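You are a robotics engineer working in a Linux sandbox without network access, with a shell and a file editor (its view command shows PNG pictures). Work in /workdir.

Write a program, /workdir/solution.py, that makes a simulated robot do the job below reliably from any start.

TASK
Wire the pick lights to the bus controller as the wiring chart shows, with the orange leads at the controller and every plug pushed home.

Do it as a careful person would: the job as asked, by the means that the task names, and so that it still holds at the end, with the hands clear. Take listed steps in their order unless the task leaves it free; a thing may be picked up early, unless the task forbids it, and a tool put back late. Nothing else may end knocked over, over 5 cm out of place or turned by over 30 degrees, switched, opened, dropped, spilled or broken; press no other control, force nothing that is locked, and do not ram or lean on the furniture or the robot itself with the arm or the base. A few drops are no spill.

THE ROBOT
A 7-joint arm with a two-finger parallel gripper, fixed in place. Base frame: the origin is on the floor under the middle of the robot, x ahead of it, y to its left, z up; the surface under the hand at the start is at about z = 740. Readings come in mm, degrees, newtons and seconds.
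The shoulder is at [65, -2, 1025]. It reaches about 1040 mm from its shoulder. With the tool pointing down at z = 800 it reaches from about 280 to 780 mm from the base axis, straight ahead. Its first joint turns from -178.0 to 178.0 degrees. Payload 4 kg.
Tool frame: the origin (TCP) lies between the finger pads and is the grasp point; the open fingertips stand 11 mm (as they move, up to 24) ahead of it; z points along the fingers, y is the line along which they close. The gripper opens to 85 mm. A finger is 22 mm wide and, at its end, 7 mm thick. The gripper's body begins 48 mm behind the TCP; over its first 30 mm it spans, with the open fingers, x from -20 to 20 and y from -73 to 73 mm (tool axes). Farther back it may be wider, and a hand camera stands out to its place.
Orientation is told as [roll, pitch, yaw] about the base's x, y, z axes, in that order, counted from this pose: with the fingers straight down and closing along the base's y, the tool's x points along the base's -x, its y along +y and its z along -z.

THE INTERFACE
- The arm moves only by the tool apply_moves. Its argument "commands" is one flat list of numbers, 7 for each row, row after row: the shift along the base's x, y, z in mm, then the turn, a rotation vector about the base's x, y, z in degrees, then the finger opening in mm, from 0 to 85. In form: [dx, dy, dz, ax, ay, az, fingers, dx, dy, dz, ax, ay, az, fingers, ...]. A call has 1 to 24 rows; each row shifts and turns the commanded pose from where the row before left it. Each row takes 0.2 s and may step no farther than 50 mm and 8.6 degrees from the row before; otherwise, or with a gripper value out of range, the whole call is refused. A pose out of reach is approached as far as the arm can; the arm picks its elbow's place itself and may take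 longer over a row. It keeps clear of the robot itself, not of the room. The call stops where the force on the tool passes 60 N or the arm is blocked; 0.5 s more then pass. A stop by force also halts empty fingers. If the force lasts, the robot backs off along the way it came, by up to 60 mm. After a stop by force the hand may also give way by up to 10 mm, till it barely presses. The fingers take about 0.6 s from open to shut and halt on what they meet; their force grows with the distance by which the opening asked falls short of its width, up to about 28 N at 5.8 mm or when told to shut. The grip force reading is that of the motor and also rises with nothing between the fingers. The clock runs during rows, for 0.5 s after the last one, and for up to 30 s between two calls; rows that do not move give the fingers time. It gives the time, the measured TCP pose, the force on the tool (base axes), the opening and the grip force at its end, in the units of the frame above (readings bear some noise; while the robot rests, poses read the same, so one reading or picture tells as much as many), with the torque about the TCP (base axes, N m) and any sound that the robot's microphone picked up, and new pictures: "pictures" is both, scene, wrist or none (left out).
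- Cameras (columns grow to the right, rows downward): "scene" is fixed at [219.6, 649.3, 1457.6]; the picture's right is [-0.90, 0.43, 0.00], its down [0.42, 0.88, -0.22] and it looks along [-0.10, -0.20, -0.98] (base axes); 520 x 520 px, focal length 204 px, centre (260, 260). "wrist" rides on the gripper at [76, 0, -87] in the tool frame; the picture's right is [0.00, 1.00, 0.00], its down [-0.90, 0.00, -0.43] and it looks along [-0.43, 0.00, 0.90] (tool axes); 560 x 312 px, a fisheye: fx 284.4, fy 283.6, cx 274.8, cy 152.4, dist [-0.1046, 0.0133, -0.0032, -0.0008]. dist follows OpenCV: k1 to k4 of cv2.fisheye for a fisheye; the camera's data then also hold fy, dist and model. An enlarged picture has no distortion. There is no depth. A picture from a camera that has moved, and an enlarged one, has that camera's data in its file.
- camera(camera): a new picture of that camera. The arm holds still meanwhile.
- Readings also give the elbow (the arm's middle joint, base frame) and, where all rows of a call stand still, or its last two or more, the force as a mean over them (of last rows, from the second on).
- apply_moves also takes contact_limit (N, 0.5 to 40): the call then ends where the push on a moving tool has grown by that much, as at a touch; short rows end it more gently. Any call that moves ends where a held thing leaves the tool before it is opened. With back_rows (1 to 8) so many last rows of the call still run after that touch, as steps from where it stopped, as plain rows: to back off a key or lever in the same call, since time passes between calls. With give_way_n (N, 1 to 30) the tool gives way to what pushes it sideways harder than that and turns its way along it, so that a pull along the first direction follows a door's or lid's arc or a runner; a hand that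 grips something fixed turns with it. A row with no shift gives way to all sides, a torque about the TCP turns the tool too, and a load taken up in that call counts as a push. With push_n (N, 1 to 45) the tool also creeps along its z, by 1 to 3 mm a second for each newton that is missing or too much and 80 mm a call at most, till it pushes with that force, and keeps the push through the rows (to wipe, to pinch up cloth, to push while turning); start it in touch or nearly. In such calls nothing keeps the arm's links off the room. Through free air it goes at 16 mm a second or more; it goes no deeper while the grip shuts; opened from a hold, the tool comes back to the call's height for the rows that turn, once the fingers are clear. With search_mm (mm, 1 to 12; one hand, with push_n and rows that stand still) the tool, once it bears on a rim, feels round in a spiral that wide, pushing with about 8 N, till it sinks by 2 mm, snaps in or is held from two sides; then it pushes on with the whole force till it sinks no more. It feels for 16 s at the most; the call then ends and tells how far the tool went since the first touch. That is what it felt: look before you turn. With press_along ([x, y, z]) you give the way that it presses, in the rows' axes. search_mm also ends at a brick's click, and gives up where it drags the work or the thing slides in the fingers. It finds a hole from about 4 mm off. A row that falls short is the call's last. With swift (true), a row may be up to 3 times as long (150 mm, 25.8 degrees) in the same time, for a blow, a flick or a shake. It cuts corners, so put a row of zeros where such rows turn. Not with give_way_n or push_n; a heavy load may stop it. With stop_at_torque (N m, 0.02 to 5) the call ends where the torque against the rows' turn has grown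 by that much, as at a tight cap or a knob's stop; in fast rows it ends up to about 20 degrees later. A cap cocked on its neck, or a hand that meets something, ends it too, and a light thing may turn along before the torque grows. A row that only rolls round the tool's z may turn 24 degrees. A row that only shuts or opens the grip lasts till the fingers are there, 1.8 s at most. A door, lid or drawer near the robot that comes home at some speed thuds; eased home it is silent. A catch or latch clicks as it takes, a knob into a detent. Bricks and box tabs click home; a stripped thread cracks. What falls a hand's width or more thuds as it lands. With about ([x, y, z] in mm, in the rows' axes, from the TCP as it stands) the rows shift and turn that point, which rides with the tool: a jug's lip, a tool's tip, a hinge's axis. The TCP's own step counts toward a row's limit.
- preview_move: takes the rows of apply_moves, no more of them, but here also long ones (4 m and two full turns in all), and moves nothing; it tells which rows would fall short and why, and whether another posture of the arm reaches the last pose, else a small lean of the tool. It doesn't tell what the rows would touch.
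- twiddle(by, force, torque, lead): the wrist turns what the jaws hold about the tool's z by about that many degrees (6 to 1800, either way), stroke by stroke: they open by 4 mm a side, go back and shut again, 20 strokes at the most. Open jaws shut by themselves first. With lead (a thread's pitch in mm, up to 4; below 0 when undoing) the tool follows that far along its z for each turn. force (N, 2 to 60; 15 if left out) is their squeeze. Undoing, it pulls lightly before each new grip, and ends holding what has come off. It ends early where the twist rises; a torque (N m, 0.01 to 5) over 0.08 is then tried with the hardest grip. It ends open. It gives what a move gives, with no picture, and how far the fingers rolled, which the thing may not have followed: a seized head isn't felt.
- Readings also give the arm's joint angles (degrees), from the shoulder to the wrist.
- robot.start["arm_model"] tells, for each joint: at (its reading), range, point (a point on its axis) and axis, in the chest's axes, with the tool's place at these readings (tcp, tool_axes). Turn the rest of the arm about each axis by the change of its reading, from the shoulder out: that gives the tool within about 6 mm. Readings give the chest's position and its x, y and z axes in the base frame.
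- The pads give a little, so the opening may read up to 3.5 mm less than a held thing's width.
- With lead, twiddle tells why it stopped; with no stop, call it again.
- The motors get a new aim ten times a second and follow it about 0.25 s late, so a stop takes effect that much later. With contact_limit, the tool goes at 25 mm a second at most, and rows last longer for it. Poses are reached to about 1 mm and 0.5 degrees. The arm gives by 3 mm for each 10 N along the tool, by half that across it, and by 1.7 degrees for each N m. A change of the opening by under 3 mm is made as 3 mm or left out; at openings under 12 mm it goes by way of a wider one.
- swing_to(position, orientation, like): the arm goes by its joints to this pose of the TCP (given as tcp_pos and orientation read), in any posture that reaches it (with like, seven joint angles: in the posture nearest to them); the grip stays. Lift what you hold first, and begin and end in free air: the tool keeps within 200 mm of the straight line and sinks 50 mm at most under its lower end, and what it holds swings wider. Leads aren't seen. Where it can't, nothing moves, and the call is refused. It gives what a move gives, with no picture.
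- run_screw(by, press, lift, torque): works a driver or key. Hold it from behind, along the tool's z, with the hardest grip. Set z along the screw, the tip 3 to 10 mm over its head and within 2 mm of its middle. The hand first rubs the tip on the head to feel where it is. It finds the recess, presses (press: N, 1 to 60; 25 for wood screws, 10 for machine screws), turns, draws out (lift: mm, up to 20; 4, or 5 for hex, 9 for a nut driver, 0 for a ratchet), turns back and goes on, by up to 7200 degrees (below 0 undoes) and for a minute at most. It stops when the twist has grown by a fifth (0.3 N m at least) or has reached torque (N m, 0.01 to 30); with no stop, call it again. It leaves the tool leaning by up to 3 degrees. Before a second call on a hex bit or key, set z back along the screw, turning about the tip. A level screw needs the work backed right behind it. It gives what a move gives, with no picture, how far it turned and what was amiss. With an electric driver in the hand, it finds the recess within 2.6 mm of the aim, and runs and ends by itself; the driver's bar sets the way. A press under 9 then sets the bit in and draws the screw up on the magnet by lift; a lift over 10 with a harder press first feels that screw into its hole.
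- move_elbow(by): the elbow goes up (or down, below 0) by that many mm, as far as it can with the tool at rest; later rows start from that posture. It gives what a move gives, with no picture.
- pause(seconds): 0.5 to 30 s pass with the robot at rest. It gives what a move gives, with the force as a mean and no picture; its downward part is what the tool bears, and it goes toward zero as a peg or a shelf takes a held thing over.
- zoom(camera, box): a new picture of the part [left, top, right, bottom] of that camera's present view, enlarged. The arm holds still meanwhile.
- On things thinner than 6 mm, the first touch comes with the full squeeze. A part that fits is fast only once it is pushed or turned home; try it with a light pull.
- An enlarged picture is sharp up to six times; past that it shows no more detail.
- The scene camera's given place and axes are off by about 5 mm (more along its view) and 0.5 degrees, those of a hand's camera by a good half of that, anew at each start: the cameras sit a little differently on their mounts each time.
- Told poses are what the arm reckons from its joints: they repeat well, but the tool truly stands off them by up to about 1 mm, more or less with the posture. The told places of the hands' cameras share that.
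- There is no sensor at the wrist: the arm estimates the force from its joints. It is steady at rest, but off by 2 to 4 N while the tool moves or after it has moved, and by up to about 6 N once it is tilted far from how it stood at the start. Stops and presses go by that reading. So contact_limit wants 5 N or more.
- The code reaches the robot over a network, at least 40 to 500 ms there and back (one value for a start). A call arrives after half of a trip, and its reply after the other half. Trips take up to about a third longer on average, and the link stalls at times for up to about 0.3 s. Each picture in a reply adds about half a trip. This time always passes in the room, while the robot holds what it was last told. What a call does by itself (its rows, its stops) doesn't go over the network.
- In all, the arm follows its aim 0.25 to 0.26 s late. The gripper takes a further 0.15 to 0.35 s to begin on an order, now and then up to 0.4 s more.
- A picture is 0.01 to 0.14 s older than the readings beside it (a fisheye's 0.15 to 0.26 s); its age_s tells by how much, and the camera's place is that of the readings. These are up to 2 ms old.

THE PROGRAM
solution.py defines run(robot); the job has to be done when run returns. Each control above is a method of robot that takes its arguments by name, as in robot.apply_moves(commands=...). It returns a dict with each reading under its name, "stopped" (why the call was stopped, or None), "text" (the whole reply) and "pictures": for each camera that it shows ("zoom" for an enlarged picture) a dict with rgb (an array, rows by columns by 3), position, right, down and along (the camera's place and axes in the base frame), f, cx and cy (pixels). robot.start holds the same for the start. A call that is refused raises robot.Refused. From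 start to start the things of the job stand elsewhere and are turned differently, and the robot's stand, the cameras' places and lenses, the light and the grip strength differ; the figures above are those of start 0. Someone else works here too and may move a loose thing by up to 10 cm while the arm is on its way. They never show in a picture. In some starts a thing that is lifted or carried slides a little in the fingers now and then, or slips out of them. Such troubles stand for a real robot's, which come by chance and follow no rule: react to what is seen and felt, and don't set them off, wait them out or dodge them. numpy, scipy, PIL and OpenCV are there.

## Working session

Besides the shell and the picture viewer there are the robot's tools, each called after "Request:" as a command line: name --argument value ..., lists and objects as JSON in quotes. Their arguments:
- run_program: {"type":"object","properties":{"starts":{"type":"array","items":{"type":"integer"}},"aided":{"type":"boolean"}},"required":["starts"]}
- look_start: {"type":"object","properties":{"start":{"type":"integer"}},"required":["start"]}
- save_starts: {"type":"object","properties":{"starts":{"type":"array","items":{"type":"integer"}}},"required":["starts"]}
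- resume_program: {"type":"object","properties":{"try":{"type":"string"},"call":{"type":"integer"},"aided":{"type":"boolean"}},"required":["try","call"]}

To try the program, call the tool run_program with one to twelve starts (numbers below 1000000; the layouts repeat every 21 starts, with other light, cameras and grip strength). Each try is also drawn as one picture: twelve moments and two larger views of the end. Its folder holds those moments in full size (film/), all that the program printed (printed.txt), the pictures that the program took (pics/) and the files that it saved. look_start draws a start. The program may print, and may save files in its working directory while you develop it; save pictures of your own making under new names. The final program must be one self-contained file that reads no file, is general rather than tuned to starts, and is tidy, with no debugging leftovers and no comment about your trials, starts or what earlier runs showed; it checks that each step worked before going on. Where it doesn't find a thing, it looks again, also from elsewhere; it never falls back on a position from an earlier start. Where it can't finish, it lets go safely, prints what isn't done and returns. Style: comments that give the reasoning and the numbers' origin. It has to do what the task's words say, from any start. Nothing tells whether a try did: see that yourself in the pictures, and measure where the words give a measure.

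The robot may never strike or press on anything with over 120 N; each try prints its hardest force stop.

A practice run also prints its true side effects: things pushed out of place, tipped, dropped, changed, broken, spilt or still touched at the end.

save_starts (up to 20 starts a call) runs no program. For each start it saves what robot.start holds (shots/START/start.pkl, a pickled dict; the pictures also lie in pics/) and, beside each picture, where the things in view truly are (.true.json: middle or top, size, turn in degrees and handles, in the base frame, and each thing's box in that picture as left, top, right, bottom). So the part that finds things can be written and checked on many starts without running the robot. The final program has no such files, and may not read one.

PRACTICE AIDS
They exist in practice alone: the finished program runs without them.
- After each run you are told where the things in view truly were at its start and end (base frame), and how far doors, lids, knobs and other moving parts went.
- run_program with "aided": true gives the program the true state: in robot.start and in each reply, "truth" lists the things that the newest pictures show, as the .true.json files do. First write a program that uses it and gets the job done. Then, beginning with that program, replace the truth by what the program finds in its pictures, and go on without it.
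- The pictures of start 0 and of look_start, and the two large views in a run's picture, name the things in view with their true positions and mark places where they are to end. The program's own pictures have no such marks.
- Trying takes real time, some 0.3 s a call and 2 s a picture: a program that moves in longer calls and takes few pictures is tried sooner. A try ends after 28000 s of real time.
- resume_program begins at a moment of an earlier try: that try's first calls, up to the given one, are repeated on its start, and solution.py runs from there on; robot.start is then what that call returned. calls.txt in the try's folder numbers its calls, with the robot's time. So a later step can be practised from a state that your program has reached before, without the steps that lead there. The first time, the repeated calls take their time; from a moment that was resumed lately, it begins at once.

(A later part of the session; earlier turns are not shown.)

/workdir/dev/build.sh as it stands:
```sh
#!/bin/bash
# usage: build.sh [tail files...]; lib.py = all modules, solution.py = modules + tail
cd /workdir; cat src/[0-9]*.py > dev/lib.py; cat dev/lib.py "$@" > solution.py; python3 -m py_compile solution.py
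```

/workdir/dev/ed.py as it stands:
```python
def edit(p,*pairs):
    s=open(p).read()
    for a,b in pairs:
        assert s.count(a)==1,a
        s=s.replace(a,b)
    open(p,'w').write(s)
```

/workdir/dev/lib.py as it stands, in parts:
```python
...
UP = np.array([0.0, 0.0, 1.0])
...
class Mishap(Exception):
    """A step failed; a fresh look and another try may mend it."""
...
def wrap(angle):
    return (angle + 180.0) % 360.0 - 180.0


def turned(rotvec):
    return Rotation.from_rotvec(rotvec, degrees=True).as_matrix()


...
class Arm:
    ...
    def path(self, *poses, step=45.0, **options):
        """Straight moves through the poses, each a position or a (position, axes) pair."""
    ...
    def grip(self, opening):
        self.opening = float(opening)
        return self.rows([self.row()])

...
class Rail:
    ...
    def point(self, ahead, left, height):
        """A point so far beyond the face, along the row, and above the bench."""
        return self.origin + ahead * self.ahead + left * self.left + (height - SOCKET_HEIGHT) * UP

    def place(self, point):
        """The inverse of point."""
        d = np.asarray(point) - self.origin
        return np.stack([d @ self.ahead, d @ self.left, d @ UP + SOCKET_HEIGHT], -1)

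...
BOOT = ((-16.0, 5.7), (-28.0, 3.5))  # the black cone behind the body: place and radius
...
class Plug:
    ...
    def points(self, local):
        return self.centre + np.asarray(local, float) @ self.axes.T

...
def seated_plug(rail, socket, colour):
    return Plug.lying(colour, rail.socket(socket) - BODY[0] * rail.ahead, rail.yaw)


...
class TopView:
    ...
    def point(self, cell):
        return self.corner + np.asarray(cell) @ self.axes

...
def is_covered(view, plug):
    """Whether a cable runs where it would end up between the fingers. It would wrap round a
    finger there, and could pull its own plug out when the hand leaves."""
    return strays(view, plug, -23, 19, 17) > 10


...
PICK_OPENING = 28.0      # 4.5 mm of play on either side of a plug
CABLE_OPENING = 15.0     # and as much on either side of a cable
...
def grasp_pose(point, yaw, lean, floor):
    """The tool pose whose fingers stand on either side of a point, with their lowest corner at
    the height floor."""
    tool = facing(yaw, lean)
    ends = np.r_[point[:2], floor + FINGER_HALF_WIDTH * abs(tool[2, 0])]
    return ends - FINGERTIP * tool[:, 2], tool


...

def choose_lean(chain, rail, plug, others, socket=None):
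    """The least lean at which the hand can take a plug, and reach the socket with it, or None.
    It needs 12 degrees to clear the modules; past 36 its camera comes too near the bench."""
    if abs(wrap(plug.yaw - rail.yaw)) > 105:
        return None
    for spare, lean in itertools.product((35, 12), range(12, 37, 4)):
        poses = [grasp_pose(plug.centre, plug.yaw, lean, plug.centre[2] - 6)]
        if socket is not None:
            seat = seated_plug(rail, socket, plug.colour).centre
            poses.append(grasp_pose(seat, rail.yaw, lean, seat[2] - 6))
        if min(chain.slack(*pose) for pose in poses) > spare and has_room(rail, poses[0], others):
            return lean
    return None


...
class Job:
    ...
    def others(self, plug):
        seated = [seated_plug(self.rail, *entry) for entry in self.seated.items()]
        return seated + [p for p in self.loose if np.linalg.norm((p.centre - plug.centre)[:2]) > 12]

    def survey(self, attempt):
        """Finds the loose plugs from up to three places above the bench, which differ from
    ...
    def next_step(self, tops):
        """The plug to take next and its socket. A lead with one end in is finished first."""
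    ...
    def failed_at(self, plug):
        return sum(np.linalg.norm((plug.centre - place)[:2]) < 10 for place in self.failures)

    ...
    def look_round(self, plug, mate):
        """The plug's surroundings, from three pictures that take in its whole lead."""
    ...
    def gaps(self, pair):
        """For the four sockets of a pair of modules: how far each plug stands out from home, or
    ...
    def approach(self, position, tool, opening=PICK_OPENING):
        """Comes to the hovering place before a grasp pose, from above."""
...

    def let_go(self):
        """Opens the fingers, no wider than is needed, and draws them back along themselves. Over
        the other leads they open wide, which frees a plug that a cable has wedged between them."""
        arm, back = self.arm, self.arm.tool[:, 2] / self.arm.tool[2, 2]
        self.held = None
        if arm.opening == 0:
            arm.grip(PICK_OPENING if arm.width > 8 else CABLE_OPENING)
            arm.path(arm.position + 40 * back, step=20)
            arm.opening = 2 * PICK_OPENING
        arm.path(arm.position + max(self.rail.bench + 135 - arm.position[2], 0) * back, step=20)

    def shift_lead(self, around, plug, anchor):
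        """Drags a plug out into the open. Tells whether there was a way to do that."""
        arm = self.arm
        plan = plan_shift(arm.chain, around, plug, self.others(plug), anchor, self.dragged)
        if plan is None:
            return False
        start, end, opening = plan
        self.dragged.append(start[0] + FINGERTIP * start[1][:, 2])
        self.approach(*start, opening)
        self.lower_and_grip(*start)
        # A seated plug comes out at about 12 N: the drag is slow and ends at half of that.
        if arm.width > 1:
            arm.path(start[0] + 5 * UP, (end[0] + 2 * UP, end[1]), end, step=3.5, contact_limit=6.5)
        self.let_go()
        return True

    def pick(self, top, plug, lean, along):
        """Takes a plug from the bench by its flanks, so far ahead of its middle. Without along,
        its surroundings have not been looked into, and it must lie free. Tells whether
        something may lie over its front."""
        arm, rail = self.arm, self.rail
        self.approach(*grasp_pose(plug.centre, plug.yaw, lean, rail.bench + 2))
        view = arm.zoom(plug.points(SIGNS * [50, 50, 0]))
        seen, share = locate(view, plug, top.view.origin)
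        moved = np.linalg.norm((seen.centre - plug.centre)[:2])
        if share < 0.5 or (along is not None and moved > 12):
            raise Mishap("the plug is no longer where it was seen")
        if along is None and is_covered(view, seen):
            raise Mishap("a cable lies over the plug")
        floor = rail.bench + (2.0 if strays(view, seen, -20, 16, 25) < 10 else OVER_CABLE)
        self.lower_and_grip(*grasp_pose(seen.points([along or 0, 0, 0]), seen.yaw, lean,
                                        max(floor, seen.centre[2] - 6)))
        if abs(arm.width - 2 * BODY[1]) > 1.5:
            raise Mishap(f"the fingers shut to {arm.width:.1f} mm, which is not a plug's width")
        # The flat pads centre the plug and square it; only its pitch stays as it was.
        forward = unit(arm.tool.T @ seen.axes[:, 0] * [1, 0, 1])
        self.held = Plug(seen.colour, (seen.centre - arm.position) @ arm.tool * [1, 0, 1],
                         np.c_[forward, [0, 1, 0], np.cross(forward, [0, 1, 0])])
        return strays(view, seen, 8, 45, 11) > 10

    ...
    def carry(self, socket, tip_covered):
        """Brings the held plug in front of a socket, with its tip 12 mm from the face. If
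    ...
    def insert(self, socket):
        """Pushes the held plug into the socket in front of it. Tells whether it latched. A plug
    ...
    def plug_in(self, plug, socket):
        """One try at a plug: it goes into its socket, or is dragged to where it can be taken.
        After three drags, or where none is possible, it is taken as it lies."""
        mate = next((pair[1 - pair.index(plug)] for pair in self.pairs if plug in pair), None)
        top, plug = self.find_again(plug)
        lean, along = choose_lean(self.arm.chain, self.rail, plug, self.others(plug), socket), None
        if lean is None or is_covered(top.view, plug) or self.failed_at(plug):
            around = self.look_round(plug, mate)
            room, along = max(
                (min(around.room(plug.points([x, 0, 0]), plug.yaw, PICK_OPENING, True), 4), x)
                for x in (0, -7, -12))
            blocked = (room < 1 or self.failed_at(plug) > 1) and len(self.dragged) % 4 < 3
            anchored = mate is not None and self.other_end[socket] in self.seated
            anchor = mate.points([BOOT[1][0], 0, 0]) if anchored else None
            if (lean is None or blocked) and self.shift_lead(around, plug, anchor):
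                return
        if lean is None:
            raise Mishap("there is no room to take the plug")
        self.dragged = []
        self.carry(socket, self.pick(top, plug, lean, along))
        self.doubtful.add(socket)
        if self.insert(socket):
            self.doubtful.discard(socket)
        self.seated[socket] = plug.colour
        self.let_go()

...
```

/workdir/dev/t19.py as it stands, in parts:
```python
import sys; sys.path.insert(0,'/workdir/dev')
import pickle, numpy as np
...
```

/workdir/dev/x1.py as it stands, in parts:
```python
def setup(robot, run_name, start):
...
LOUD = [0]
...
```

View /workdir/v/a.png

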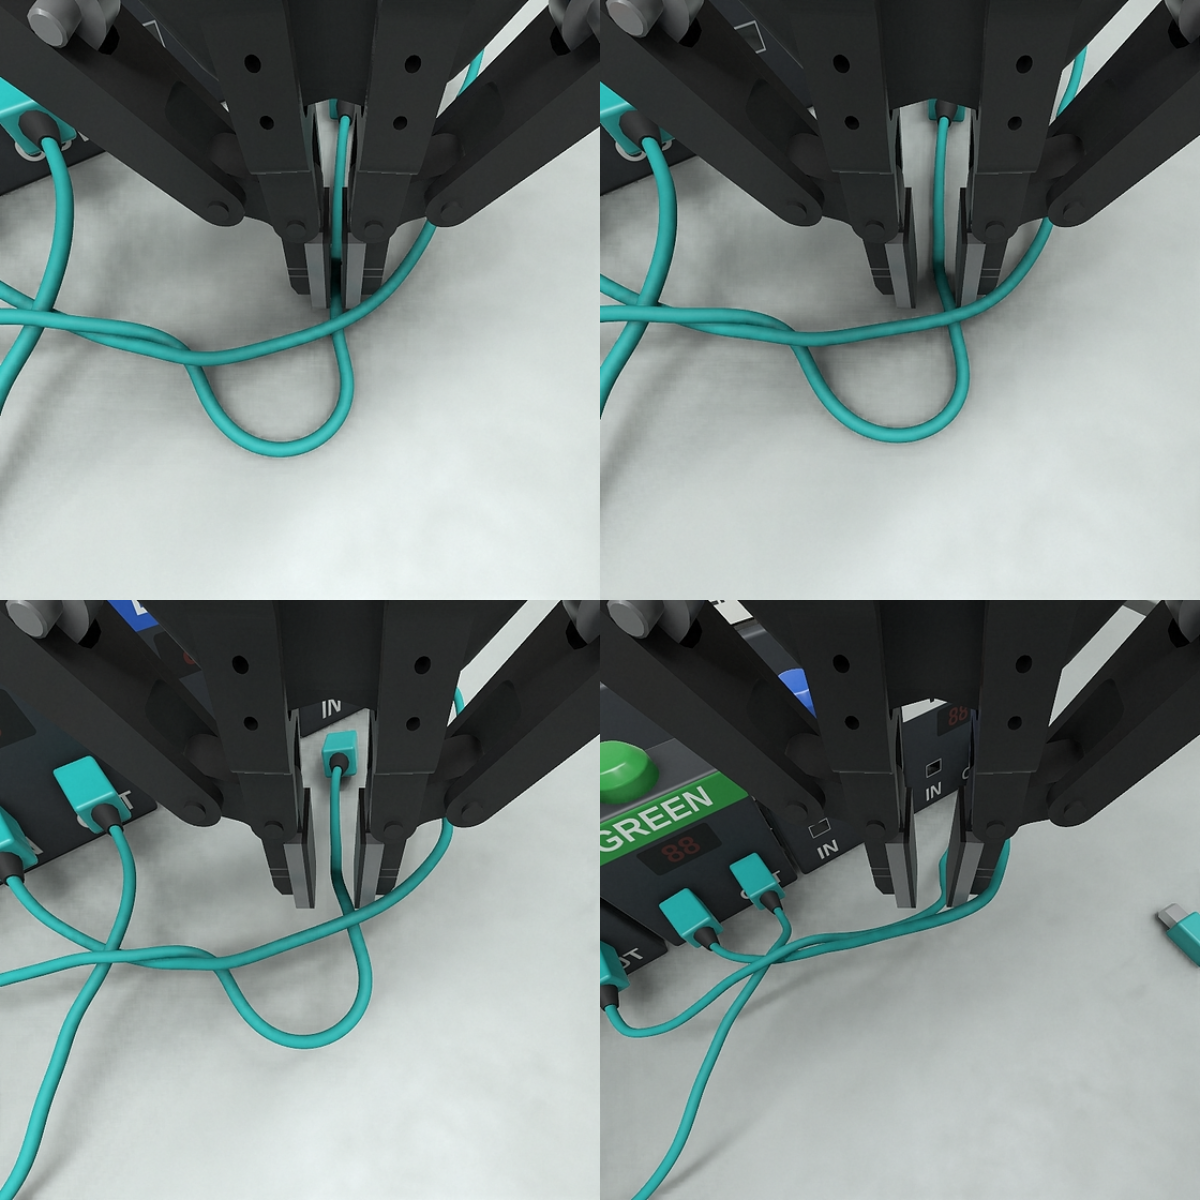

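```bash
cd /workdir && cat > /tmp/e42.py <<'E'
import sys; sys.path.insert(0,'/workdir/dev')
from ed import edit
s=open('src/90_job.py').read()
old=s[s.index('    def let_go'):s.index('    def shift_lead')]
old2=s[s.index('        lean, along = choose_lean('):s.index('        self.doubtful.add(socket)\n        if self.insert')]
edit('src/90_job.py',
(old,'''    def let_go(self, came_from=None):
        """Opens the fingers, no wider than is needed, and draws them back along themselves. Over
        the other leads they open wide, which frees a plug that a cable has wedged between them.
        A cable that a drag has pressed against a finger would ride up with it and come taut,
        so the hand then goes back over the pose that it came from."""
        arm = self.arm
        self.held = None
        if arm.opening == 0:
            arm.grip(PICK_OPENING if arm.width > 8 else CABLE_OPENING)
            way = [(arm.position - (40 if came_from is None else 25) * arm.tool[:, 2], arm.tool)]
            if came_from is not None:
                way.append((came_from[0] - 55 * came_from[1][:, 2], came_from[1]))
            arm.path(*way, step=15)
            arm.opening = 2 * PICK_OPENING
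        rise = max(self.rail.bench + 135 - arm.position[2], 0)
        arm.path(arm.position + rise * arm.tool[:, 2] / arm.tool[2, 2], step=20)

'''),
('''step=3.5, contact_limit=6.5)
        self.let_go()
''','''step=3.5, contact_limit=6.5)
        self.let_go(came_from=start)
'''),
('''        self.approach(*grasp_pose(plug.centre, plug.yaw, lean, rail.bench + 2))
''','''        self.approach(*grasp_pose(plug.points([along or 0, 0, 0]), plug.yaw, lean, rail.bench + 2))
'''),
(old2,'''        leans = {x: choose_lean(self.arm.chain, self.rail, plug, self.others(plug), socket, x)
                 for x in (0, -7, -12)}
        along = None
        if leans[0] is None or is_covered(top.view, plug) or self.failed_at(plug):
            around = self.look_round(plug, mate)
            room, along = max(
                ((min(around.room(plug.points([x, 0, 0]), plug.yaw, PICK_OPENING, True), 4), x)
                 for x, lean in leans.items() if lean is not None), default=(0, 0))
            blocked = (room < 1 or self.failed_at(plug) > 1) and len(self.dragged) % 4 < 3
            anchored = mate is not None and self.other_end[socket] in self.seated
            anchor = mate.points([BOOT[1][0], 0, 0]) if anchored else None
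            if (leans[along] is None or blocked) and self.shift_lead(around, plug, anchor):
                return
        if leans[along or 0] is None:
            raise Mishap("there is no room to take the plug")
        self.dragged = []
        self.carry(socket, self.pick(top, plug, leans[along or 0], along))
'''))
edit('src/80_hand.py',
('''def choose_lean(chain, rail, plug, others, socket=None):
    """The least lean at which the hand can take a plug, and reach the socket with it, or None.
    It needs 12 degrees to clear the modules; past 36 its camera comes too near the bench."""
''','''def choose_lean(chain, rail, plug, others, socket=None, along=0):
    """The least lean at which the hand can take a plug, so far ahead of its middle, and reach the
    socket with it, or None. It needs 12 degrees to clear the modules; past 36 its camera comes
    too near the bench."""
'''),
('''        poses = [grasp_pose(plug.centre, plug.yaw, lean, plug.centre[2] - 6)]
''','''        poses = [grasp_pose(plug.points([along, 0, 0]), plug.yaw, lean, plug.centre[2] - 6)]
'''),
('''            seat = seated_plug(rail, socket, plug.colour).centre
''','''            seat = seated_plug(rail, socket, plug.colour).points([along, 0, 0])
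'''))
E
python3 /tmp/e42.py && cat > dev/x9a.py <<'E'

def run(robot):
    arm, rail, job = setup(robot, '032_start68', 68)
    LOUD[0] = 1
    arm.opening = 0
    print(arm.reply['orientation'])
    turn = wrap(np.degrees(np.arctan2(-241 + 128, -23 + 132)) - np.degrees(np.arctan2(-241 + 159, -23 + 116)))
    job.let_go((rail.point(-115.3, -159.3, 24.3), turned(-turn * UP) @ arm.tool))
    job.survey(0)
E
dev/build.sh dev/x1.py dev/x9a.py;  awk 'length>100' dev/lib.py
```

```text
(no output)
```

Request:
resume_program --try "032_start68" --call 414

```text
start 68: the program ran to its end; ended at 631 s after 5 calls; force stops 0; side effects: none; picture: runs/037_start68/film.png
truly, at the start (base frame, mm): orange lead middle [106.0, 746.0, 744.0]; orange plug middle [210.0, 801.0, 748.0], turned -79.0 degrees; orange plug middle [223.0, 736.0, 748.0], turned -79.0 degrees; teal lead middle [346.0, 349.0, 744.0]; teal plug middle [395.0, 456.0, 748.0], turned -41.0 degrees; teal plug middle [445.0, 412.0, 748.0], turned -41.0 degrees; teal lead middle [503.0, 27.0, 742.0]; teal plug middle [570.0, 123.0, 748.0], turned -51.0 degrees; teal plug middle [611.0, 71.0, 748.0], turned -51.0 degrees; teal lead middle [518.0, 208.0, 744.0]; teal plug middle [555.0, 319.0, 748.0], turned -35.0 degrees; teal plug middle [609.0, 281.0, 748.0], turned -35.0 degrees; teal lead middle [418.0, 285.0, 744.0]; teal plug middle [474.0, 388.0, 748.0], turned -45.0 degrees; teal plug middle [521.0, 341.0, 748.0], turned -45.0 degrees; orange lead middle [235.0, 530.0, 744.0]
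truly, at the end (base frame, mm): orange lead middle [106.0, 746.0, 744.0]; orange plug middle [210.0, 801.0, 748.0], turned -79.0 degrees; orange plug middle [223.0, 736.0, 748.0], turned -79.0 degrees; teal lead middle [409.0, 437.0, 760.0]; teal plug middle [386.0, 588.0, 776.0], turned -44.0 degrees; teal plug middle [560.0, 415.0, 776.0], turned -46.0 degrees; teal lead middle [503.0, 27.0, 742.0]; teal plug middle [570.0, 123.0, 748.0], turned -51.0 degrees; teal plug middle [611.0, 71.0, 748.0], turned -51.0 degrees; teal lead middle [510.0, 335.0, 755.0]; teal plug middle [490.0, 485.0, 776.0], turned -44.0 degrees; teal plug middle [659.0, 300.0, 748.0], turned -78.0 degrees; teal lead middle [546.0, 300.0, 763.0]; teal plug middle [528.0, 447.0, 776.0], turned -44.0 degrees; teal plug middle [701.0, 273.0, 776.0], turned -46.0 degrees; orange lead middle [327.0, 498.0, 759.0]
[0.0, -0.2, 7.0]
  t626 [-132.4 -127.7   27.5] F [-2.  1.  1.] w 14.9 None []
  t628 [-116.7 -159.7   79.5] F [-3.  0. -1.] w 14.9 None []
  t629 [-116.2 -159.7  135. ] F [-3. -0. -0.] w 56.4 None []
  t631 [-113.3 -269.6  299.5] F [-2.  0.  1.] w 56.4 None []
```

Request:
save_starts --starts '[65]'

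```text
shots/65: start.pkl, pics/000_scene.true.json, pics/000_wrist.true.json
```

```bash
cd /workdir && cat > dev/x9a.py <<'E'

def run(robot):
    if robot.start['time'] < 500:
        arm, rail, job = setup(robot, '032_start68', 68)
        job.seated = {s: job.colours[s] for s in (6, 11, 7, 2, 4, 1, 5)}
        for k in range(4):
            tops = job.survey(0)
            plug, socket = job.next_step(tops)
            print(rail.place(plug.centre).round(), socket, {x: choose_lean(arm.chain, rail, plug, job.others(plug), socket, x) for x in (0, -7, -12)})
            job.plug_in(plug, socket)
            print('dragged', len(job.dragged))
            if 8 in job.seated: break
        print(job.gaps(2))
        return
    arm, rail, job = setup(robot, '032_start65', 65)
    LOUD[0] = 1
    arm.opening = 0
    turn = wrap(np.degrees(np.arctan2(295 - 184, -55 + 170)) - np.degrees(np.arctan2(295 - 209, -55 + 144)))
    job.let_go((rail.point(-144.7, 208.9, 24.1), turned(-turn * UP) @ arm.tool))
    job.survey(0)
E
dev/build.sh dev/x1.py dev/x9a.py; sed -n '244,250p' runs/032_start68/calls.txt; grep -e '#24[3-9] ' runs/032_start68/dev.txt | cut -c1-80
```

```text
244 351.9 s apply_moves
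245 353.2 s apply_moves
246 355.6 s apply_moves
247 358.5 s apply_moves
248 358.6 s zoom
249 361.9 s apply_moves
250 362.0 s zoom
   #243 t351 apply -90.7 -160.2 29.9 F -2 -1 0 w 3.6 38.9 J 15 59 -46 100 -84 -5
   #244 t352 apply -90.7 -160.2 29.9 F -2 -0 0 w 15.6 0.0 J 15 59 -46 100 -84 -5
   #245 t353 apply -105.7 -139.8 70.1 F -2 1 0 w 15.6 0.1 J 15 55 -49 102 -89 -6
   #246 t356 apply -129.8 -108.3 134.7 F -2 0 -1 w 55.9 0.0 J 15 47 -55 104 -97 
   #247 t358 apply -113.0 -269.9 298.7 F -3 2 0 w 55.9 0.1 J -3 56 -78 48 -123 -
   #248 zoom
   #249 t362 apply -113.8 270.2 299.7 F -2 -0 -1 w 55.9 0.0 J 53 54 -69 45 -124 
```

Request:
resume_program --try "032_start65" --call 405

```text
start 65: the program ran to its end; ended at 593 s after 5 calls; force stops 0; side effects: none; picture: runs/039_start65/film.png
truly, at the start (base frame, mm): orange lead middle [180.0, 675.0, 744.0]; orange plug middle [255.0, 765.0, 748.0], turned -56.0 degrees; orange plug middle [292.0, 710.0, 748.0], turned -56.0 degrees; teal lead middle [218.0, 369.0, 744.0]; teal plug middle [313.0, 437.0, 748.0], turned -71.0 degrees; teal plug middle [334.0, 374.0, 748.0], turned -71.0 degrees; teal lead middle [513.0, 79.0, 744.0]; teal plug middle [611.0, 143.0, 748.0], turned -73.0 degrees; teal plug middle [630.0, 80.0, 748.0], turned -73.0 degrees; teal lead middle [544.0, 243.0, 744.0]; teal plug middle [609.0, 340.0, 748.0], turned -51.0 degrees; teal plug middle [651.0, 288.0, 748.0], turned -51.0 degrees; teal lead middle [381.0, 337.0, 744.0]; teal plug middle [417.0, 448.0, 748.0], turned -34.0 degrees; teal plug middle [471.0, 411.0, 748.0], turned -34.0 degrees; orange lead middle [223.0, 576.0, 744.0]
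truly, at the end (base frame, mm): orange lead middle [324.0, 473.0, 752.0]; orange plug middle [283.0, 611.0, 748.0], turned -9.0 degrees; orange plug middle [457.0, 518.0, 776.0], turned -45.0 degrees; teal lead middle [466.0, 361.0, 760.0]; teal plug middle [489.0, 486.0, 776.0], turned -45.0 degrees; teal plug middle [598.0, 377.0, 776.0], turned -46.0 degrees; teal lead middle [572.0, 247.0, 760.0]; teal plug middle [631.0, 344.0, 776.0], turned -45.0 degrees; teal plug middle [669.0, 306.0, 776.0], turned -45.0 degrees; teal lead middle [550.0, 297.0, 761.0]; teal plug middle [528.0, 447.0, 776.0], turned -44.0 degrees; teal plug middle [701.0, 274.0, 776.0], turned -46.0 degrees; teal lead middle [408.0, 438.0, 761.0]; teal plug middle [386.0, 589.0, 776.0], turned -44.0 degrees; teal plug middle [560.0, 415.0, 776.0], turned -46.0 degrees; orange lead middle [291.0, 532.0, 759.0]
  t587 [-170.2  184.4   27.6] F [ 0. -0. -0.] w 14.8 None []
  t589 [-145.   209.    78.7] F [-1. -1.  1.] w 14.8 None []
  t591 [-144.9  209.7  135. ] F [-1.  1.  0.] w 56.0 None []
  t593 [-113.2  269.6  300.4] F [ 0.  1. -1.] w 56.0 None []
```

Request:
resume_program --try "032_start68" --call 227

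```text
start 68: the program ran to its end; ended at 403 s after 54 calls; force stops 0; side effects: none; picture: runs/040_start68/film.png
truly, at the start (base frame, mm): orange lead middle [106.0, 746.0, 744.0]; orange plug middle [210.0, 801.0, 748.0], turned -79.0 degrees; orange plug middle [223.0, 736.0, 748.0], turned -79.0 degrees; teal lead middle [346.0, 349.0, 744.0]; teal plug middle [395.0, 456.0, 748.0], turned -41.0 degrees; teal plug middle [445.0, 412.0, 748.0], turned -41.0 degrees; teal lead middle [503.0, 27.0, 742.0]; teal plug middle [570.0, 123.0, 748.0], turned -51.0 degrees; teal plug middle [611.0, 71.0, 748.0], turned -51.0 degrees; teal lead middle [518.0, 208.0, 744.0]; teal plug middle [555.0, 319.0, 748.0], turned -35.0 degrees; teal plug middle [609.0, 281.0, 748.0], turned -35.0 degrees; teal lead middle [418.0, 285.0, 744.0]; teal plug middle [474.0, 388.0, 748.0], turned -45.0 degrees; teal plug middle [521.0, 341.0, 748.0], turned -45.0 degrees; orange lead middle [235.0, 530.0, 744.0]
truly, at the end (base frame, mm): orange plug middle [210.0, 801.0, 748.0], turned -79.0 degrees; orange plug middle [223.0, 736.0, 748.0], turned -79.0 degrees; teal lead middle [408.0, 438.0, 761.0]; teal plug middle [386.0, 588.0, 776.0], turned -44.0 degrees; teal plug middle [560.0, 415.0, 776.0], turned -46.0 degrees; teal lead middle [503.0, 27.0, 742.0]; teal plug middle [570.0, 123.0, 748.0], turned -51.0 degrees; teal plug middle [611.0, 71.0, 748.0], turned -51.0 degrees; teal lead middle [495.0, 346.0, 761.0]; teal plug middle [490.0, 485.0, 776.0], turned -44.0 degrees; teal plug middle [599.0, 376.0, 776.0], turned -45.0 degrees; teal lead middle [544.0, 303.0, 764.0]; teal plug middle [528.0, 447.0, 776.0], turned -44.0 degrees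; teal plug middle [701.0, 273.0, 776.0], turned -46.0 degrees; orange lead middle [327.0, 498.0, 760.0]; orange plug middle [348.0, 627.0, 776.0], turned -45.0 degrees
[ -21. -258.    8.] 8 {0: None, -7: None, -12: None}
dragged 1
[ -27. -217.    8.] 8 {0: 32, -7: 24, -12: 20}
  t394 [ -27.4 -127.3   56.7] F [-19.   0.   4.] w 18.7 None ['heard: snap']
dragged 0
{8: np.float64(-3.0431994364065806), 9: None, 10: None, 11: np.float64(-2.3180542399265938)}
```

```bash
cd /workdir && dev/build.sh dev/spy.py
```

```text
(no output)
```

Request:
run_program --starts '[74,75,76,77,78,79,82,84,85,86,89,102]'

```text
start 74: the program ran to its end; ended at 446 s after 328 calls; force stops 0; side effects: none; picture: runs/041_start74/film.png
truly, at the start (base frame, mm): orange lead middle [571.0, 288.0, 744.0]; orange plug middle [640.0, 383.0, 748.0], turned -53.0 degrees; orange plug middle [680.0, 330.0, 748.0], turned -53.0 degrees; teal lead middle [554.0, 60.0, 744.0]; teal plug middle [668.0, 84.0, 748.0], turned -95.0 degrees; teal plug middle [663.0, 18.0, 748.0], turned -95.0 degrees; teal lead middle [400.0, -317.0, 743.0]; teal plug middle [514.0, -292.0, 748.0], turned -94.0 degrees; teal plug middle [509.0, -358.0, 748.0], turned -94.0 degrees; teal lead middle [406.0, -142.0, 744.0]; teal plug middle [521.0, -166.0, 748.0], turned -118.0 degrees; teal plug middle [490.0, -224.0, 748.0], turned -118.0 degrees; teal lead middle [535.0, -77.0, 744.0]; teal plug middle [650.0, -96.0, 748.0], turned -116.0 degrees; teal plug middle [621.0, -155.0, 748.0], turned -116.0 degrees; orange lead middle [495.0, 139.0, 744.0]
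truly, at the end (base frame, mm): orange lead middle [582.0, 170.0, 760.0]; orange plug middle [689.0, 243.0, 776.0], turned -90.0 degrees; orange plug middle [689.0, 97.0, 776.0], turned -90.0 degrees; teal lead middle [599.0, 21.0, 760.0]; teal plug middle [689.0, 143.0, 776.0], turned -90.0 degrees; teal plug middle [689.0, -103.0, 776.0], turned -90.0 degrees; teal lead middle [579.0, -230.0, 760.0]; teal plug middle [689.0, -203.0, 776.0], turned -90.0 degrees; teal plug middle [689.0, -257.0, 776.0], turned -90.0 degrees; teal lead middle [584.0, -79.0, 759.0]; teal plug middle [689.0, -3.0, 776.0], turned -90.0 degrees; teal plug middle [689.0, -157.0, 776.0], turned -90.0 degrees; teal lead middle [599.0, -179.0, 759.0]; teal plug middle [689.0, -57.0, 776.0], turned -90.0 degrees; teal plug middle [689.0, -303.0, 776.0], turned -90.0 degrees; orange lead middle [583.0, 120.0, 759.0]
All six leads are in as the chart shows, and every plug is home.
{'round': 1}

start 75: the program ran to its end; ended at 553 s after 398 calls; force stops 0; side effects: none; picture: runs/041_start75/film.png
truly, at the start (base frame, mm): orange lead middle [98.0, 657.0, 744.0]; orange plug middle [195.0, 723.0, 748.0], turned -72.0 degrees; orange plug middle [215.0, 661.0, 748.0], turned -72.0 degrees; teal lead middle [277.0, 386.0, 744.0]; teal plug middle [345.0, 481.0, 748.0], turned -52.0 degrees; teal plug middle [386.0, 428.0, 748.0], turned -52.0 degrees; teal lead middle [524.0, 23.0, 743.0]; teal plug middle [534.0, 140.0, 748.0], turned -22.0 degrees; teal plug middle [596.0, 116.0, 748.0], turned -22.0 degrees; teal lead middle [313.0, 211.0, 742.0]; teal plug middle [383.0, 305.0, 748.0], turned -53.0 degrees; teal plug middle [422.0, 252.0, 748.0],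 turned -53.0 degrees; teal lead middle [439.0, 267.0, 744.0]; teal plug middle [455.0, 383.0, 748.0], turned -24.0 degrees; teal plug middle [515.0, 356.0, 748.0], turned -24.0 degrees; orange lead middle [221.0, 502.0, 744.0]
truly, at the end (base frame, mm): orange lead middle [295.0, 530.0, 759.0]; orange plug middle [312.0, 662.0, 776.0], turned -45.0 degrees; orange plug middle [421.0, 554.0, 776.0], turned -45.0 degrees; teal lead middle [373.0, 473.0, 762.0]; teal plug middle [351.0, 624.0, 776.0], turned -44.0 degrees; teal plug middle [525.0, 450.0, 776.0], turned -45.0 degrees; teal lead middle [537.0, 283.0, 760.0]; teal plug middle [596.0, 379.0, 776.0], turned -45.0 degrees; teal plug middle [634.0, 341.0, 776.0], turned -45.0 degrees; teal lead middle [433.0, 392.0, 760.0]; teal plug middle [454.0, 521.0, 776.0], turned -45.0 degrees; teal plug middle [563.0, 412.0, 776.0], turned -45.0 degrees; teal lead middle [515.0, 333.0, 758.0]; teal plug middle [492.0, 483.0, 776.0], turned -44.0 degrees; teal plug middle [666.0, 309.0, 776.0], turned -45.0 degrees; orange lead middle [256.0, 568.0, 759.0]
All six leads are in as the chart shows, and every plug is home.
{'the plug has slid too far in': 1, 'round': 3, 'shift': 1}

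start 76: the program ran to its end; ended at 600 s after 387 calls; force stops 0; side effects: none; picture: runs/041_start76/film.png
truly, at the start (base frame, mm): orange lead middle [447.0, 411.0, 746.0]; orange plug middle [530.0, 492.0, 748.0], turned -62.0 degrees; orange plug middle [563.0, 436.0, 748.0], turned -62.0 degrees; teal lead middle [514.0, 255.0, 744.0]; teal plug middle [628.0, 226.0, 748.0], turned -121.0 degrees; teal plug middle [594.0, 169.0, 748.0], turned -121.0 degrees; teal lead middle [436.0, -193.0, 744.0]; teal plug middle [552.0, -183.0, 748.0], turned -102.0 degrees; teal plug middle [539.0, -247.0, 748.0], turned -101.0 degrees; teal lead middle [359.0, -56.0, 744.0]; teal plug middle [465.0, -8.0, 748.0], turned -82.0 degrees; teal plug middle [474.0, -73.0, 748.0], turned -82.0 degrees; teal lead middle [360.0, 168.0, 744.0]; teal plug middle [474.0, 193.0, 748.0], turned -94.0 degrees; teal plug middle [469.0, 127.0, 748.0], turned -94.0 degrees; orange lead middle [429.0, 346.0, 744.0]
truly, at the end (base frame, mm): orange lead middle [532.0, 318.0, 761.0]; orange plug middle [639.0, 393.0, 776.0], turned -90.0 degrees; orange plug middle [639.0, 247.0, 776.0], turned -90.0 degrees; teal lead middle [549.0, 171.0, 759.0]; teal plug middle [639.0, 293.0, 776.0], turned -89.0 degrees; teal plug middle [639.0, 47.0, 776.0], turned -91.0 degrees; teal lead middle [529.0, -80.0, 760.0]; teal plug middle [639.0, -53.0, 776.0], turned -90.0 degrees; teal plug middle [639.0, -107.0, 776.0], turned -90.0 degrees; teal lead middle [548.0, -29.0, 761.0]; teal plug middle [639.0, 93.0, 776.0], turned -90.0 degrees; teal plug middle [639.0, -153.0, 776.0], turned -91.0 degrees; teal lead middle [533.0, 69.0, 760.0]; teal plug middle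 [639.0, 147.0, 776.0], turned -90.0 degrees; teal plug middle [639.0, -7.0, 776.0], turned -91.0 degrees; orange lead middle [533.0, 270.0, 759.0]
All six leads are in as the chart shows, and every plug is home.
{'nosnap': 1, 'round': 1, 'shift': 1, 'the plug has slid too far in': 1}

start 77: the program ran to its end; ended at 518 s after 323 calls; force stops 0; side effects: none; picture: runs/041_start77/film.png
truly, at the start (base frame, mm): orange lead middle [158.0, 728.0, 744.0]; orange plug middle [260.0, 785.0, 748.0], turned -77.0 degrees; orange plug middle [274.0, 720.0, 748.0], turned -77.0 degrees; teal lead middle [360.0, 334.0, 744.0]; teal plug middle [351.0, 450.0, 748.0], turned -12.0 degrees; teal plug middle [416.0, 437.0, 748.0], turned -12.0 degrees; teal lead middle [500.0, 48.0, 743.0]; teal plug middle [592.0, 119.0, 748.0], turned -69.0 degrees; teal plug middle [616.0, 57.0, 748.0], turned -69.0 degrees; teal lead middle [453.0, 217.0, 745.0]; teal plug middle [552.0, 281.0, 748.0], turned -74.0 degrees; teal plug middle [570.0, 214.0, 748.0], turned -75.0 degrees; teal lead middle [479.0, 308.0, 744.0]; teal plug middle [504.0, 423.0, 748.0], turned -29.0 degrees; teal plug middle [561.0, 390.0, 748.0], turned -28.0 degrees; orange lead middle [161.0, 566.0, 744.0]
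truly, at the end (base frame, mm): orange lead middle [292.0, 532.0, 761.0]; orange plug middle [315.0, 660.0, 776.0], turned -45.0 degrees; orange plug middle [418.0, 556.0, 776.0], turned -45.0 degrees; teal lead middle [408.0, 438.0, 762.0]; teal plug middle [386.0, 589.0, 776.0], turned -44.0 degrees; teal plug middle [560.0, 415.0, 776.0], turned -46.0 degrees; teal lead middle [571.0, 248.0, 761.0]; teal plug middle [631.0, 344.0, 776.0], turned -45.0 degrees; teal plug middle [669.0, 306.0, 776.0], turned -45.0 degrees; teal lead middle [549.0, 296.0, 764.0]; teal plug middle [528.0, 447.0, 776.0], turned -45.0 degrees; teal plug middle [702.0, 274.0, 776.0], turned -46.0 degrees; teal lead middle [469.0, 357.0, 758.0]; teal plug middle [489.0, 486.0, 776.0], turned -45.0 degrees; teal plug middle [598.0, 377.0, 776.0], turned -45.0 degrees; orange lead middle [327.0, 498.0, 760.0]
All six leads are in as the chart shows, and every plug is home.
{}

start 78: the program ran to its end; ended at 554 s after 355 calls; force stops 0; side effects: none; picture: runs/041_start78/film.png
truly, at the start (base frame, mm): orange lead middle [92.0, 677.0, 744.0]; orange plug middle [190.0, 741.0, 748.0], turned -73.0 degrees; orange plug middle [209.0, 678.0, 748.0], turned -73.0 degrees; teal lead middle [233.0, 324.0, 744.0]; teal plug middle [240.0, 440.0, 748.0], turned -21.0 degrees; teal plug middle [301.0, 419.0, 748.0], turned -20.0 degrees; teal lead middle [499.0, 71.0, 744.0]; teal plug middle [555.0, 173.0, 748.0], turned -45.0 degrees; teal plug middle [601.0, 126.0, 748.0], turned -45.0 degrees; teal lead middle [352.0, 184.0, 744.0]; teal plug middle [447.0, 253.0, 748.0], turned -71.0 degrees; teal plug middle [469.0, 190.0, 748.0], turned -71.0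 degrees; teal lead middle [377.0, 339.0, 744.0]; teal plug middle [452.0, 429.0, 748.0], turned -56.0 degrees; teal plug middle [489.0, 374.0, 748.0], turned -56.0 degrees; orange lead middle [212.0, 483.0, 744.0]
truly, at the end (base frame, mm): orange lead middle [220.0, 532.0, 759.0]; orange plug middle [245.0, 660.0, 776.0], turned -45.0 degrees; orange plug middle [348.0, 556.0, 776.0], turned -45.0 degrees; teal lead middle [336.0, 437.0, 766.0]; teal plug middle [315.0, 589.0, 776.0], turned -45.0 degrees; teal plug middle [489.0, 415.0, 776.0], turned -45.0 degrees; teal lead middle [501.0, 247.0, 759.0]; teal plug middle [560.0, 344.0, 776.0], turned -45.0 degrees; teal plug middle [599.0, 306.0, 776.0], turned -45.0 degrees; teal lead middle [479.0, 296.0, 761.0]; teal plug middle [457.0, 447.0, 776.0], turned -45.0 degrees; teal plug middle [631.0, 273.0, 776.0], turned -45.0 degrees; teal lead middle [398.0, 356.0, 758.0]; teal plug middle [419.0, 486.0, 776.0], turned -45.0 degrees; teal plug middle [528.0, 377.0, 776.0], turned -45.0 degrees; orange lead middle [256.0, 498.0, 759.0]
All six leads are in as the chart shows, and every plug is home.
{'round': 1, 'shift': 1}

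start 79: the program ran to its end; ended at 559 s after 332 calls; force stops 0; side effects: none; picture: runs/041_start79/film.png
truly, at the start (base frame, mm): orange lead middle [108.0, 663.0, 744.0]; orange plug middle [191.0, 746.0, 748.0], turned -61.0 degrees; orange plug middle [223.0, 688.0, 748.0], turned -61.0 degrees; teal lead middle [345.0, 349.0, 744.0]; teal plug middle [380.0, 461.0, 748.0], turned -34.0 degrees; teal plug middle [435.0, 424.0, 748.0], turned -34.0 degrees; teal lead middle [580.0, 42.0, 744.0]; teal plug middle [635.0, 145.0, 748.0], turned -45.0 degrees; teal plug middle [682.0, 99.0, 748.0], turned -45.0 degrees; teal lead middle [524.0, 150.0, 744.0]; teal plug middle [549.0, 264.0, 748.0], turned -29.0 degrees; teal plug middle [607.0, 232.0, 748.0], turned -29.0 degrees; teal lead middle [370.0, 250.0, 744.0]; teal plug middle [431.0, 350.0, 748.0], turned -48.0 degrees; teal plug middle [475.0, 300.0, 748.0], turned -48.0 degrees; orange lead middle [246.0, 515.0, 744.0]
truly, at the end (base frame, mm): orange lead middle [324.0, 501.0, 760.0]; orange plug middle [348.0, 627.0, 776.0], turned -45.0 degrees; orange plug middle [457.0, 518.0, 776.0], turned -45.0 degrees; teal lead middle [409.0, 438.0, 760.0]; teal plug middle [386.0, 589.0, 776.0], turned -45.0 degrees; teal plug middle [560.0, 415.0, 776.0], turned -45.0 degrees; teal lead middle [572.0, 247.0, 760.0]; teal plug middle [631.0, 344.0, 776.0], turned -45.0 degrees; teal plug middle [669.0, 306.0, 776.0], turned -45.0 degrees; teal lead middle [549.0, 296.0, 763.0]; teal plug middle [528.0, 447.0, 776.0], turned -45.0 degrees; teal plug middle [701.0, 274.0, 776.0], turned -46.0 degrees; teal lead middle [468.0, 357.0, 759.0]; teal plug middle [489.0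, 486.0, 777.0], turned -45.0 degrees; teal plug middle [598.0, 377.0, 776.0], turned -45.0 degrees; orange lead middle [307.0, 524.0, 759.0]
All six leads are in as the chart shows, and every plug is home.
{'round': 1}

start 82: the program ran to its end; ended at 628 s after 387 calls; force stops 0; side effects: none; picture: runs/041_start82/film.png
truly, at the start (base frame, mm): orange lead middle [29.0, 740.0, 744.0]; orange plug middle [110.0, 824.0, 748.0], turned -60.0 degrees; orange plug middle [143.0, 767.0, 748.0], turned -60.0 degrees; teal lead middle [208.0, 393.0, 744.0]; teal plug middle [280.0, 482.0, 748.0], turned -55.0 degrees; teal plug middle [317.0, 435.0, 748.0], turned -52.0 degrees; teal lead middle [445.0, 42.0, 743.0]; teal plug middle [458.0, 158.0, 748.0], turned -23.0 degrees; teal plug middle [519.0, 132.0, 748.0], turned -23.0 degrees; teal lead middle [470.0, 229.0, 744.0]; teal plug middle [532.0, 322.0, 748.0], turned -43.0 degrees; teal plug middle [580.0, 277.0, 748.0], turned -43.0 degrees; teal lead middle [333.0, 386.0, 744.0]; teal plug middle [422.0, 462.0, 748.0], turned -67.0 degrees; teal plug middle [448.0, 401.0, 748.0], turned -67.0 degrees; orange lead middle [251.0, 446.0, 747.0]
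truly, at the end (base frame, mm): orange lead middle [185.0, 567.0, 760.0]; orange plug middle [209.0, 695.0, 776.0], turned -45.0 degrees; orange plug middle [312.0, 592.0, 776.0], turned -45.0 degrees; teal lead middle [302.0, 472.0, 767.0]; teal plug middle [280.0, 624.0, 777.0], turned -45.0 degrees; teal plug middle [454.0, 450.0, 776.0], turned -45.0 degrees; teal lead middle [465.0, 283.0, 760.0]; teal plug middle [525.0, 380.0, 776.0], turned -45.0 degrees; teal plug middle [563.0, 341.0, 776.0], turned -45.0 degrees; teal lead middle [441.0, 334.0, 762.0]; teal plug middle [422.0, 482.0, 776.0], turned -44.0 degrees; teal plug middle [595.0, 309.0, 776.0], turned -46.0 degrees; teal lead middle [363.0, 391.0, 759.0]; teal plug middle [383.0, 521.0, 776.0], turned -45.0 degrees; teal plug middle [492.0, 412.0, 776.0], turned -45.0 degrees; orange lead middle [221.0, 533.0, 759.0]
All six leads are in as the chart shows, and every plug is home.
{'the plug slipped out of the ': 1, 'round': 2, 'shift': 1}

start 84: the program ran to its end; ended at 592 s after 346 calls; force stops 0; side effects: none; picture: runs/041_start84/film.png
truly, at the start (base frame, mm): orange lead middle [22.0, 713.0, 744.0]; orange plug middle [128.0, 762.0, 748.0], turned -82.0 degrees; orange plug middle [138.0, 696.0, 748.0], turned -82.0 degrees; teal lead middle [198.0, 507.0, 744.0]; teal plug middle [281.0, 592.0, 748.0], turned -63.0 degrees; teal plug middle [311.0, 533.0, 748.0], turned -63.0 degrees; teal lead middle [425.0, 142.0, 744.0]; teal plug middle [488.0, 241.0, 748.0], turned -49.0 degrees; teal plug middle [531.0, 191.0, 748.0], turned -49.0 degrees; teal lead middle [354.0, 234.0, 744.0]; teal plug middle [414.0, 334.0, 748.0], turned -47.0 degrees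; teal plug middle [459.0, 286.0, 748.0], turned -47.0 degrees; teal lead middle [213.0, 328.0, 744.0]; teal plug middle [298.0, 408.0, 748.0], turned -63.0 degrees; teal plug middle [328.0, 349.0, 748.0], turned -63.0 degrees; orange lead middle [80.0, 513.0, 744.0]
truly, at the end (base frame, mm): orange lead middle [150.0, 603.0, 761.0]; orange plug middle [174.0, 730.0, 776.0], turned -45.0 degrees; orange plug middle [277.0, 627.0, 776.0], turned -45.0 degrees; teal lead middle [268.0, 508.0, 758.0]; teal plug middle [245.0, 659.0, 776.0], turned -45.0 degrees; teal plug middle [419.0, 486.0, 776.0], turned -45.0 degrees; teal lead middle [430.0, 318.0, 759.0]; teal plug middle [489.0, 415.0, 776.0], turned -45.0 degrees; teal plug middle [528.0, 376.0, 776.0], turned -45.0 degrees; teal lead middle [408.0, 367.0, 763.0]; teal plug middle [386.0, 518.0, 776.0], turned -45.0 degrees; teal plug middle [560.0, 344.0, 776.0], turned -46.0 degrees; teal lead middle [327.0, 427.0, 759.0]; teal plug middle [348.0, 556.0, 776.0], turned -45.0 degrees; teal plug middle [457.0, 447.0, 776.0], turned -45.0 degrees; orange lead middle [186.0, 568.0, 758.0]
All six leads are in as the chart shows, and every plug is home.
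{'round': 2}

start 85: the program ran to its end; ended at 661 s after 466 calls; force stops 0; side effects: none; picture: runs/041_start85/film.png
truly, at the start (base frame, mm): orange lead middle [62.0, 631.0, 744.0]; orange plug middle [131.0, 726.0, 748.0], turned -53.0 degrees; orange plug middle [171.0, 673.0, 748.0], turned -53.0 degrees; teal lead middle [219.0, 397.0, 744.0]; teal plug middle [293.0, 487.0, 748.0], turned -56.0 degrees; teal plug middle [330.0, 433.0, 748.0], turned -56.0 degrees; teal lead middle [610.0, 106.0, 744.0]; teal plug middle [611.0, 223.0, 748.0], turned -17.0 degrees; teal plug middle [674.0, 203.0, 748.0], turned -17.0 degrees; teal lead middle [460.0, 304.0, 744.0]; teal plug middle [554.0, 375.0, 748.0], turned -71.0 degrees; teal plug middle [576.0, 313.0, 748.0], turned -71.0 degrees; teal lead middle [294.0, 287.0, 744.0]; teal plug middle [362.0, 382.0, 748.0], turned -52.0 degrees; teal plug middle [402.0, 330.0, 748.0], turned -52.0 degrees; orange lead middle [260.0, 515.0, 744.0]
truly, at the end (base frame, mm): orange lead middle [256.0, 568.0, 760.0]; orange plug middle [280.0, 695.0, 776.0], turned -45.0 degrees; orange plug middle [383.0, 592.0, 776.0], turned -45.0 degrees; teal lead middle [371.0, 474.0, 766.0]; teal plug middle [351.0, 624.0, 776.0], turned -45.0 degrees; teal plug middle [525.0, 450.0, 776.0], turned -45.0 degrees; teal lead middle [537.0, 282.0, 759.0]; teal plug middle [595.0, 380.0, 776.0], turned -45.0 degrees; teal plug middle [634.0, 341.0, 776.0], turned -45.0 degrees; teal lead middle [516.0, 331.0, 759.0]; teal plug middle [492.0, 483.0, 776.0], turned -44.0 degrees; teal plug middle [666.0, 309.0, 776.0], turned -45.0 degrees; teal lead middle [430.0, 394.0, 759.0]; teal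 plug middle [454.0, 520.0, 776.0], turned -43.0 degrees; teal plug middle [562.0, 413.0, 776.0], turned -48.0 degrees; orange lead middle [287.0, 539.0, 759.0]
All six leads are in as the chart shows, and every plug is home.
{'round': 4, 'shift': 3, 'the plug has slid too far in': 1, 'push0': 1, 'push4': 1}

start 86: the program ran to its end; ended at 613 s after 387 calls; force stops 0; side effects: none; picture: runs/041_start86/film.png
truly, at the start (base frame, mm): orange lead middle [180.0, 675.0, 744.0]; orange plug middle [255.0, 765.0, 748.0], turned -56.0 degrees; orange plug middle [292.0, 710.0, 748.0], turned -56.0 degrees; teal lead middle [218.0, 369.0, 744.0]; teal plug middle [313.0, 436.0, 748.0], turned -71.0 degrees; teal plug middle [335.0, 374.0, 748.0], turned -71.0 degrees; teal lead middle [513.0, 79.0, 744.0]; teal plug middle [611.0, 143.0, 748.0], turned -73.0 degrees; teal plug middle [630.0, 80.0, 748.0], turned -73.0 degrees; teal lead middle [544.0, 243.0, 744.0]; teal plug middle [610.0, 339.0, 748.0], turned -51.0 degrees; teal plug middle [651.0, 288.0, 748.0], turned -51.0 degrees; teal lead middle [381.0, 337.0, 744.0]; teal plug middle [417.0, 448.0, 748.0], turned -34.0 degrees; teal plug middle [471.0, 411.0, 748.0], turned -34.0 degrees; orange lead middle [223.0, 575.0, 744.0]
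truly, at the end (base frame, mm): orange lead middle [324.0, 501.0, 760.0]; orange plug middle [348.0, 627.0, 776.0], turned -45.0 degrees; orange plug middle [457.0, 518.0, 776.0], turned -45.0 degrees; teal lead middle [467.0, 359.0, 759.0]; teal plug middle [490.0, 486.0, 776.0], turned -45.0 degrees; teal plug middle [599.0, 376.0, 776.0], turned -45.0 degrees; teal lead middle [572.0, 247.0, 760.0]; teal plug middle [631.0, 344.0, 776.0], turned -45.0 degrees; teal plug middle [669.0, 306.0, 776.0], turned -45.0 degrees; teal lead middle [550.0, 296.0, 760.0]; teal plug middle [528.0, 447.0, 776.0], turned -45.0 degrees; teal plug middle [702.0, 273.0, 776.0], turned -45.0 degrees; teal lead middle [409.0, 438.0, 759.0]; teal plug middle [386.0, 589.0, 776.0], turned -45.0 degrees; teal plug middle [560.0, 415.0, 776.0], turned -45.0 degrees; orange lead middle [308.0, 523.0, 759.0]
All six leads are in as the chart shows, and every plug is home.
{'round': 3, 'shift': 2}

start 89: the program ran to its end; ended at 580 s after 380 calls; force stops 0; side effects: none; picture: runs/041_start89/film.png
truly, at the start (base frame, mm): orange lead middle [106.0, 746.0, 744.0]; orange plug middle [210.0, 801.0, 748.0], turned -79.0 degrees; orange plug middle [223.0, 736.0, 748.0], turned -79.0 degrees; teal lead middle [346.0, 349.0, 744.0]; teal plug middle [395.0, 456.0, 748.0], turned -41.0 degrees; teal plug middle [445.0, 412.0, 748.0], turned -41.0 degrees; teal lead middle [503.0, 27.0, 742.0]; teal plug middle [570.0, 123.0, 748.0], turned -51.0 degrees; teal plug middle [611.0, 71.0, 748.0], turned -51.0 degrees; teal lead middle [518.0, 208.0, 744.0]; teal plug middle [555.0, 319.0, 748.0], turned -35.0 degrees; teal plug middle [609.0, 281.0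, 748.0], turned -35.0 degrees; teal lead middle [418.0, 285.0, 744.0]; teal plug middle [474.0, 388.0, 748.0], turned -45.0 degrees; teal plug middle [521.0, 341.0, 748.0], turned -45.0 degrees; orange lead middle [235.0, 530.0, 744.0]
truly, at the end (base frame, mm): orange lead middle [292.0, 532.0, 761.0]; orange plug middle [316.0, 660.0, 776.0], turned -45.0 degrees; orange plug middle [419.0, 556.0, 776.0], turned -45.0 degrees; teal lead middle [408.0, 438.0, 760.0]; teal plug middle [386.0, 589.0, 776.0], turned -44.0 degrees; teal plug middle [560.0, 415.0, 776.0], turned -46.0 degrees; teal lead middle [572.0, 247.0, 761.0]; teal plug middle [631.0, 344.0, 776.0], turned -45.0 degrees; teal plug middle [669.0, 306.0, 776.0], turned -45.0 degrees; teal lead middle [495.0, 346.0, 761.0]; teal plug middle [490.0, 485.0, 776.0], turned -44.0 degrees; teal plug middle [599.0, 376.0, 776.0], turned -45.0 degrees; teal lead middle [545.0, 302.0, 762.0]; teal plug middle [528.0, 447.0, 776.0], turned -44.0 degrees; teal plug middle [701.0, 273.0, 776.0], turned -46.0 degrees; orange lead middle [327.0, 498.0, 759.0]
All six leads are in as the chart shows, and every plug is home.
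{'round': 2, 'shift': 2}

start 102: the program ran to its end; ended at 788 s after 419 calls; force stops 0; side effects: none; picture: runs/041_start102/film.png
truly, at the start (base frame, mm): orange lead middle [127.0, 673.0, 744.0]; orange plug middle [200.0, 764.0, 748.0], turned -55.0 degrees; orange plug middle [238.0, 710.0, 748.0], turned -55.0 degrees; teal lead middle [286.0, 379.0, 744.0]; teal plug middle [319.0, 491.0, 748.0], turned -33.0 degrees; teal plug middle [374.0, 455.0, 748.0], turned -33.0 degrees; teal lead middle [538.0, 187.0, 744.0]; teal plug middle [620.0, 270.0, 748.0], turned -61.0 degrees; teal plug middle [652.0, 212.0, 748.0], turned -61.0 degrees; teal lead middle [445.0, 295.0, 745.0]; teal plug middle [546.0, 347.0, 748.0], turned -80.0 degrees; teal plug middle [563.0, 292.0, 748.0], turned -77.0 degrees; teal lead middle [406.0, 346.0, 745.0]; teal plug middle [446.0, 455.0, 748.0], turned -39.0 degrees; teal plug middle [503.0, 416.0, 748.0], turned -38.0 degrees; orange lead middle [238.0, 535.0, 744.0]
truly, at the end (base frame, mm): orange lead middle [256.0, 567.0, 760.0]; orange plug middle [280.0, 695.0, 776.0], turned -45.0 degrees; orange plug middle [383.0, 592.0, 776.0], turned -45.0 degrees; teal lead middle [433.0, 392.0, 759.0]; teal plug middle [454.0, 521.0, 776.0], turned -45.0 degrees; teal plug middle [563.0, 412.0, 776.0], turned -45.0 degrees; teal lead middle [538.0, 282.0, 759.0]; teal plug middle [596.0, 379.0, 776.0], turned -45.0 degrees; teal plug middle [634.0, 341.0, 776.0], turned -45.0 degrees; teal lead middle [513.0, 331.0, 767.0]; teal plug middle [492.0, 483.0, 776.0], turned -45.0 degrees; teal plug middle [667.0, 308.0, 776.0], turned -45.0 degrees; teal lead middle [373.0, 471.0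, 765.0]; teal plug middle [351.0, 624.0, 776.0], turned -44.0 degrees; teal plug middle [525.0, 450.0, 776.0], turned -45.0 degrees; orange lead middle [292.0, 533.0, 759.0]
All six leads are in as the chart shows, and every plug is home.
{'the plug slipped out of the ': 1, 'round': 4, 'shift': 3}
```

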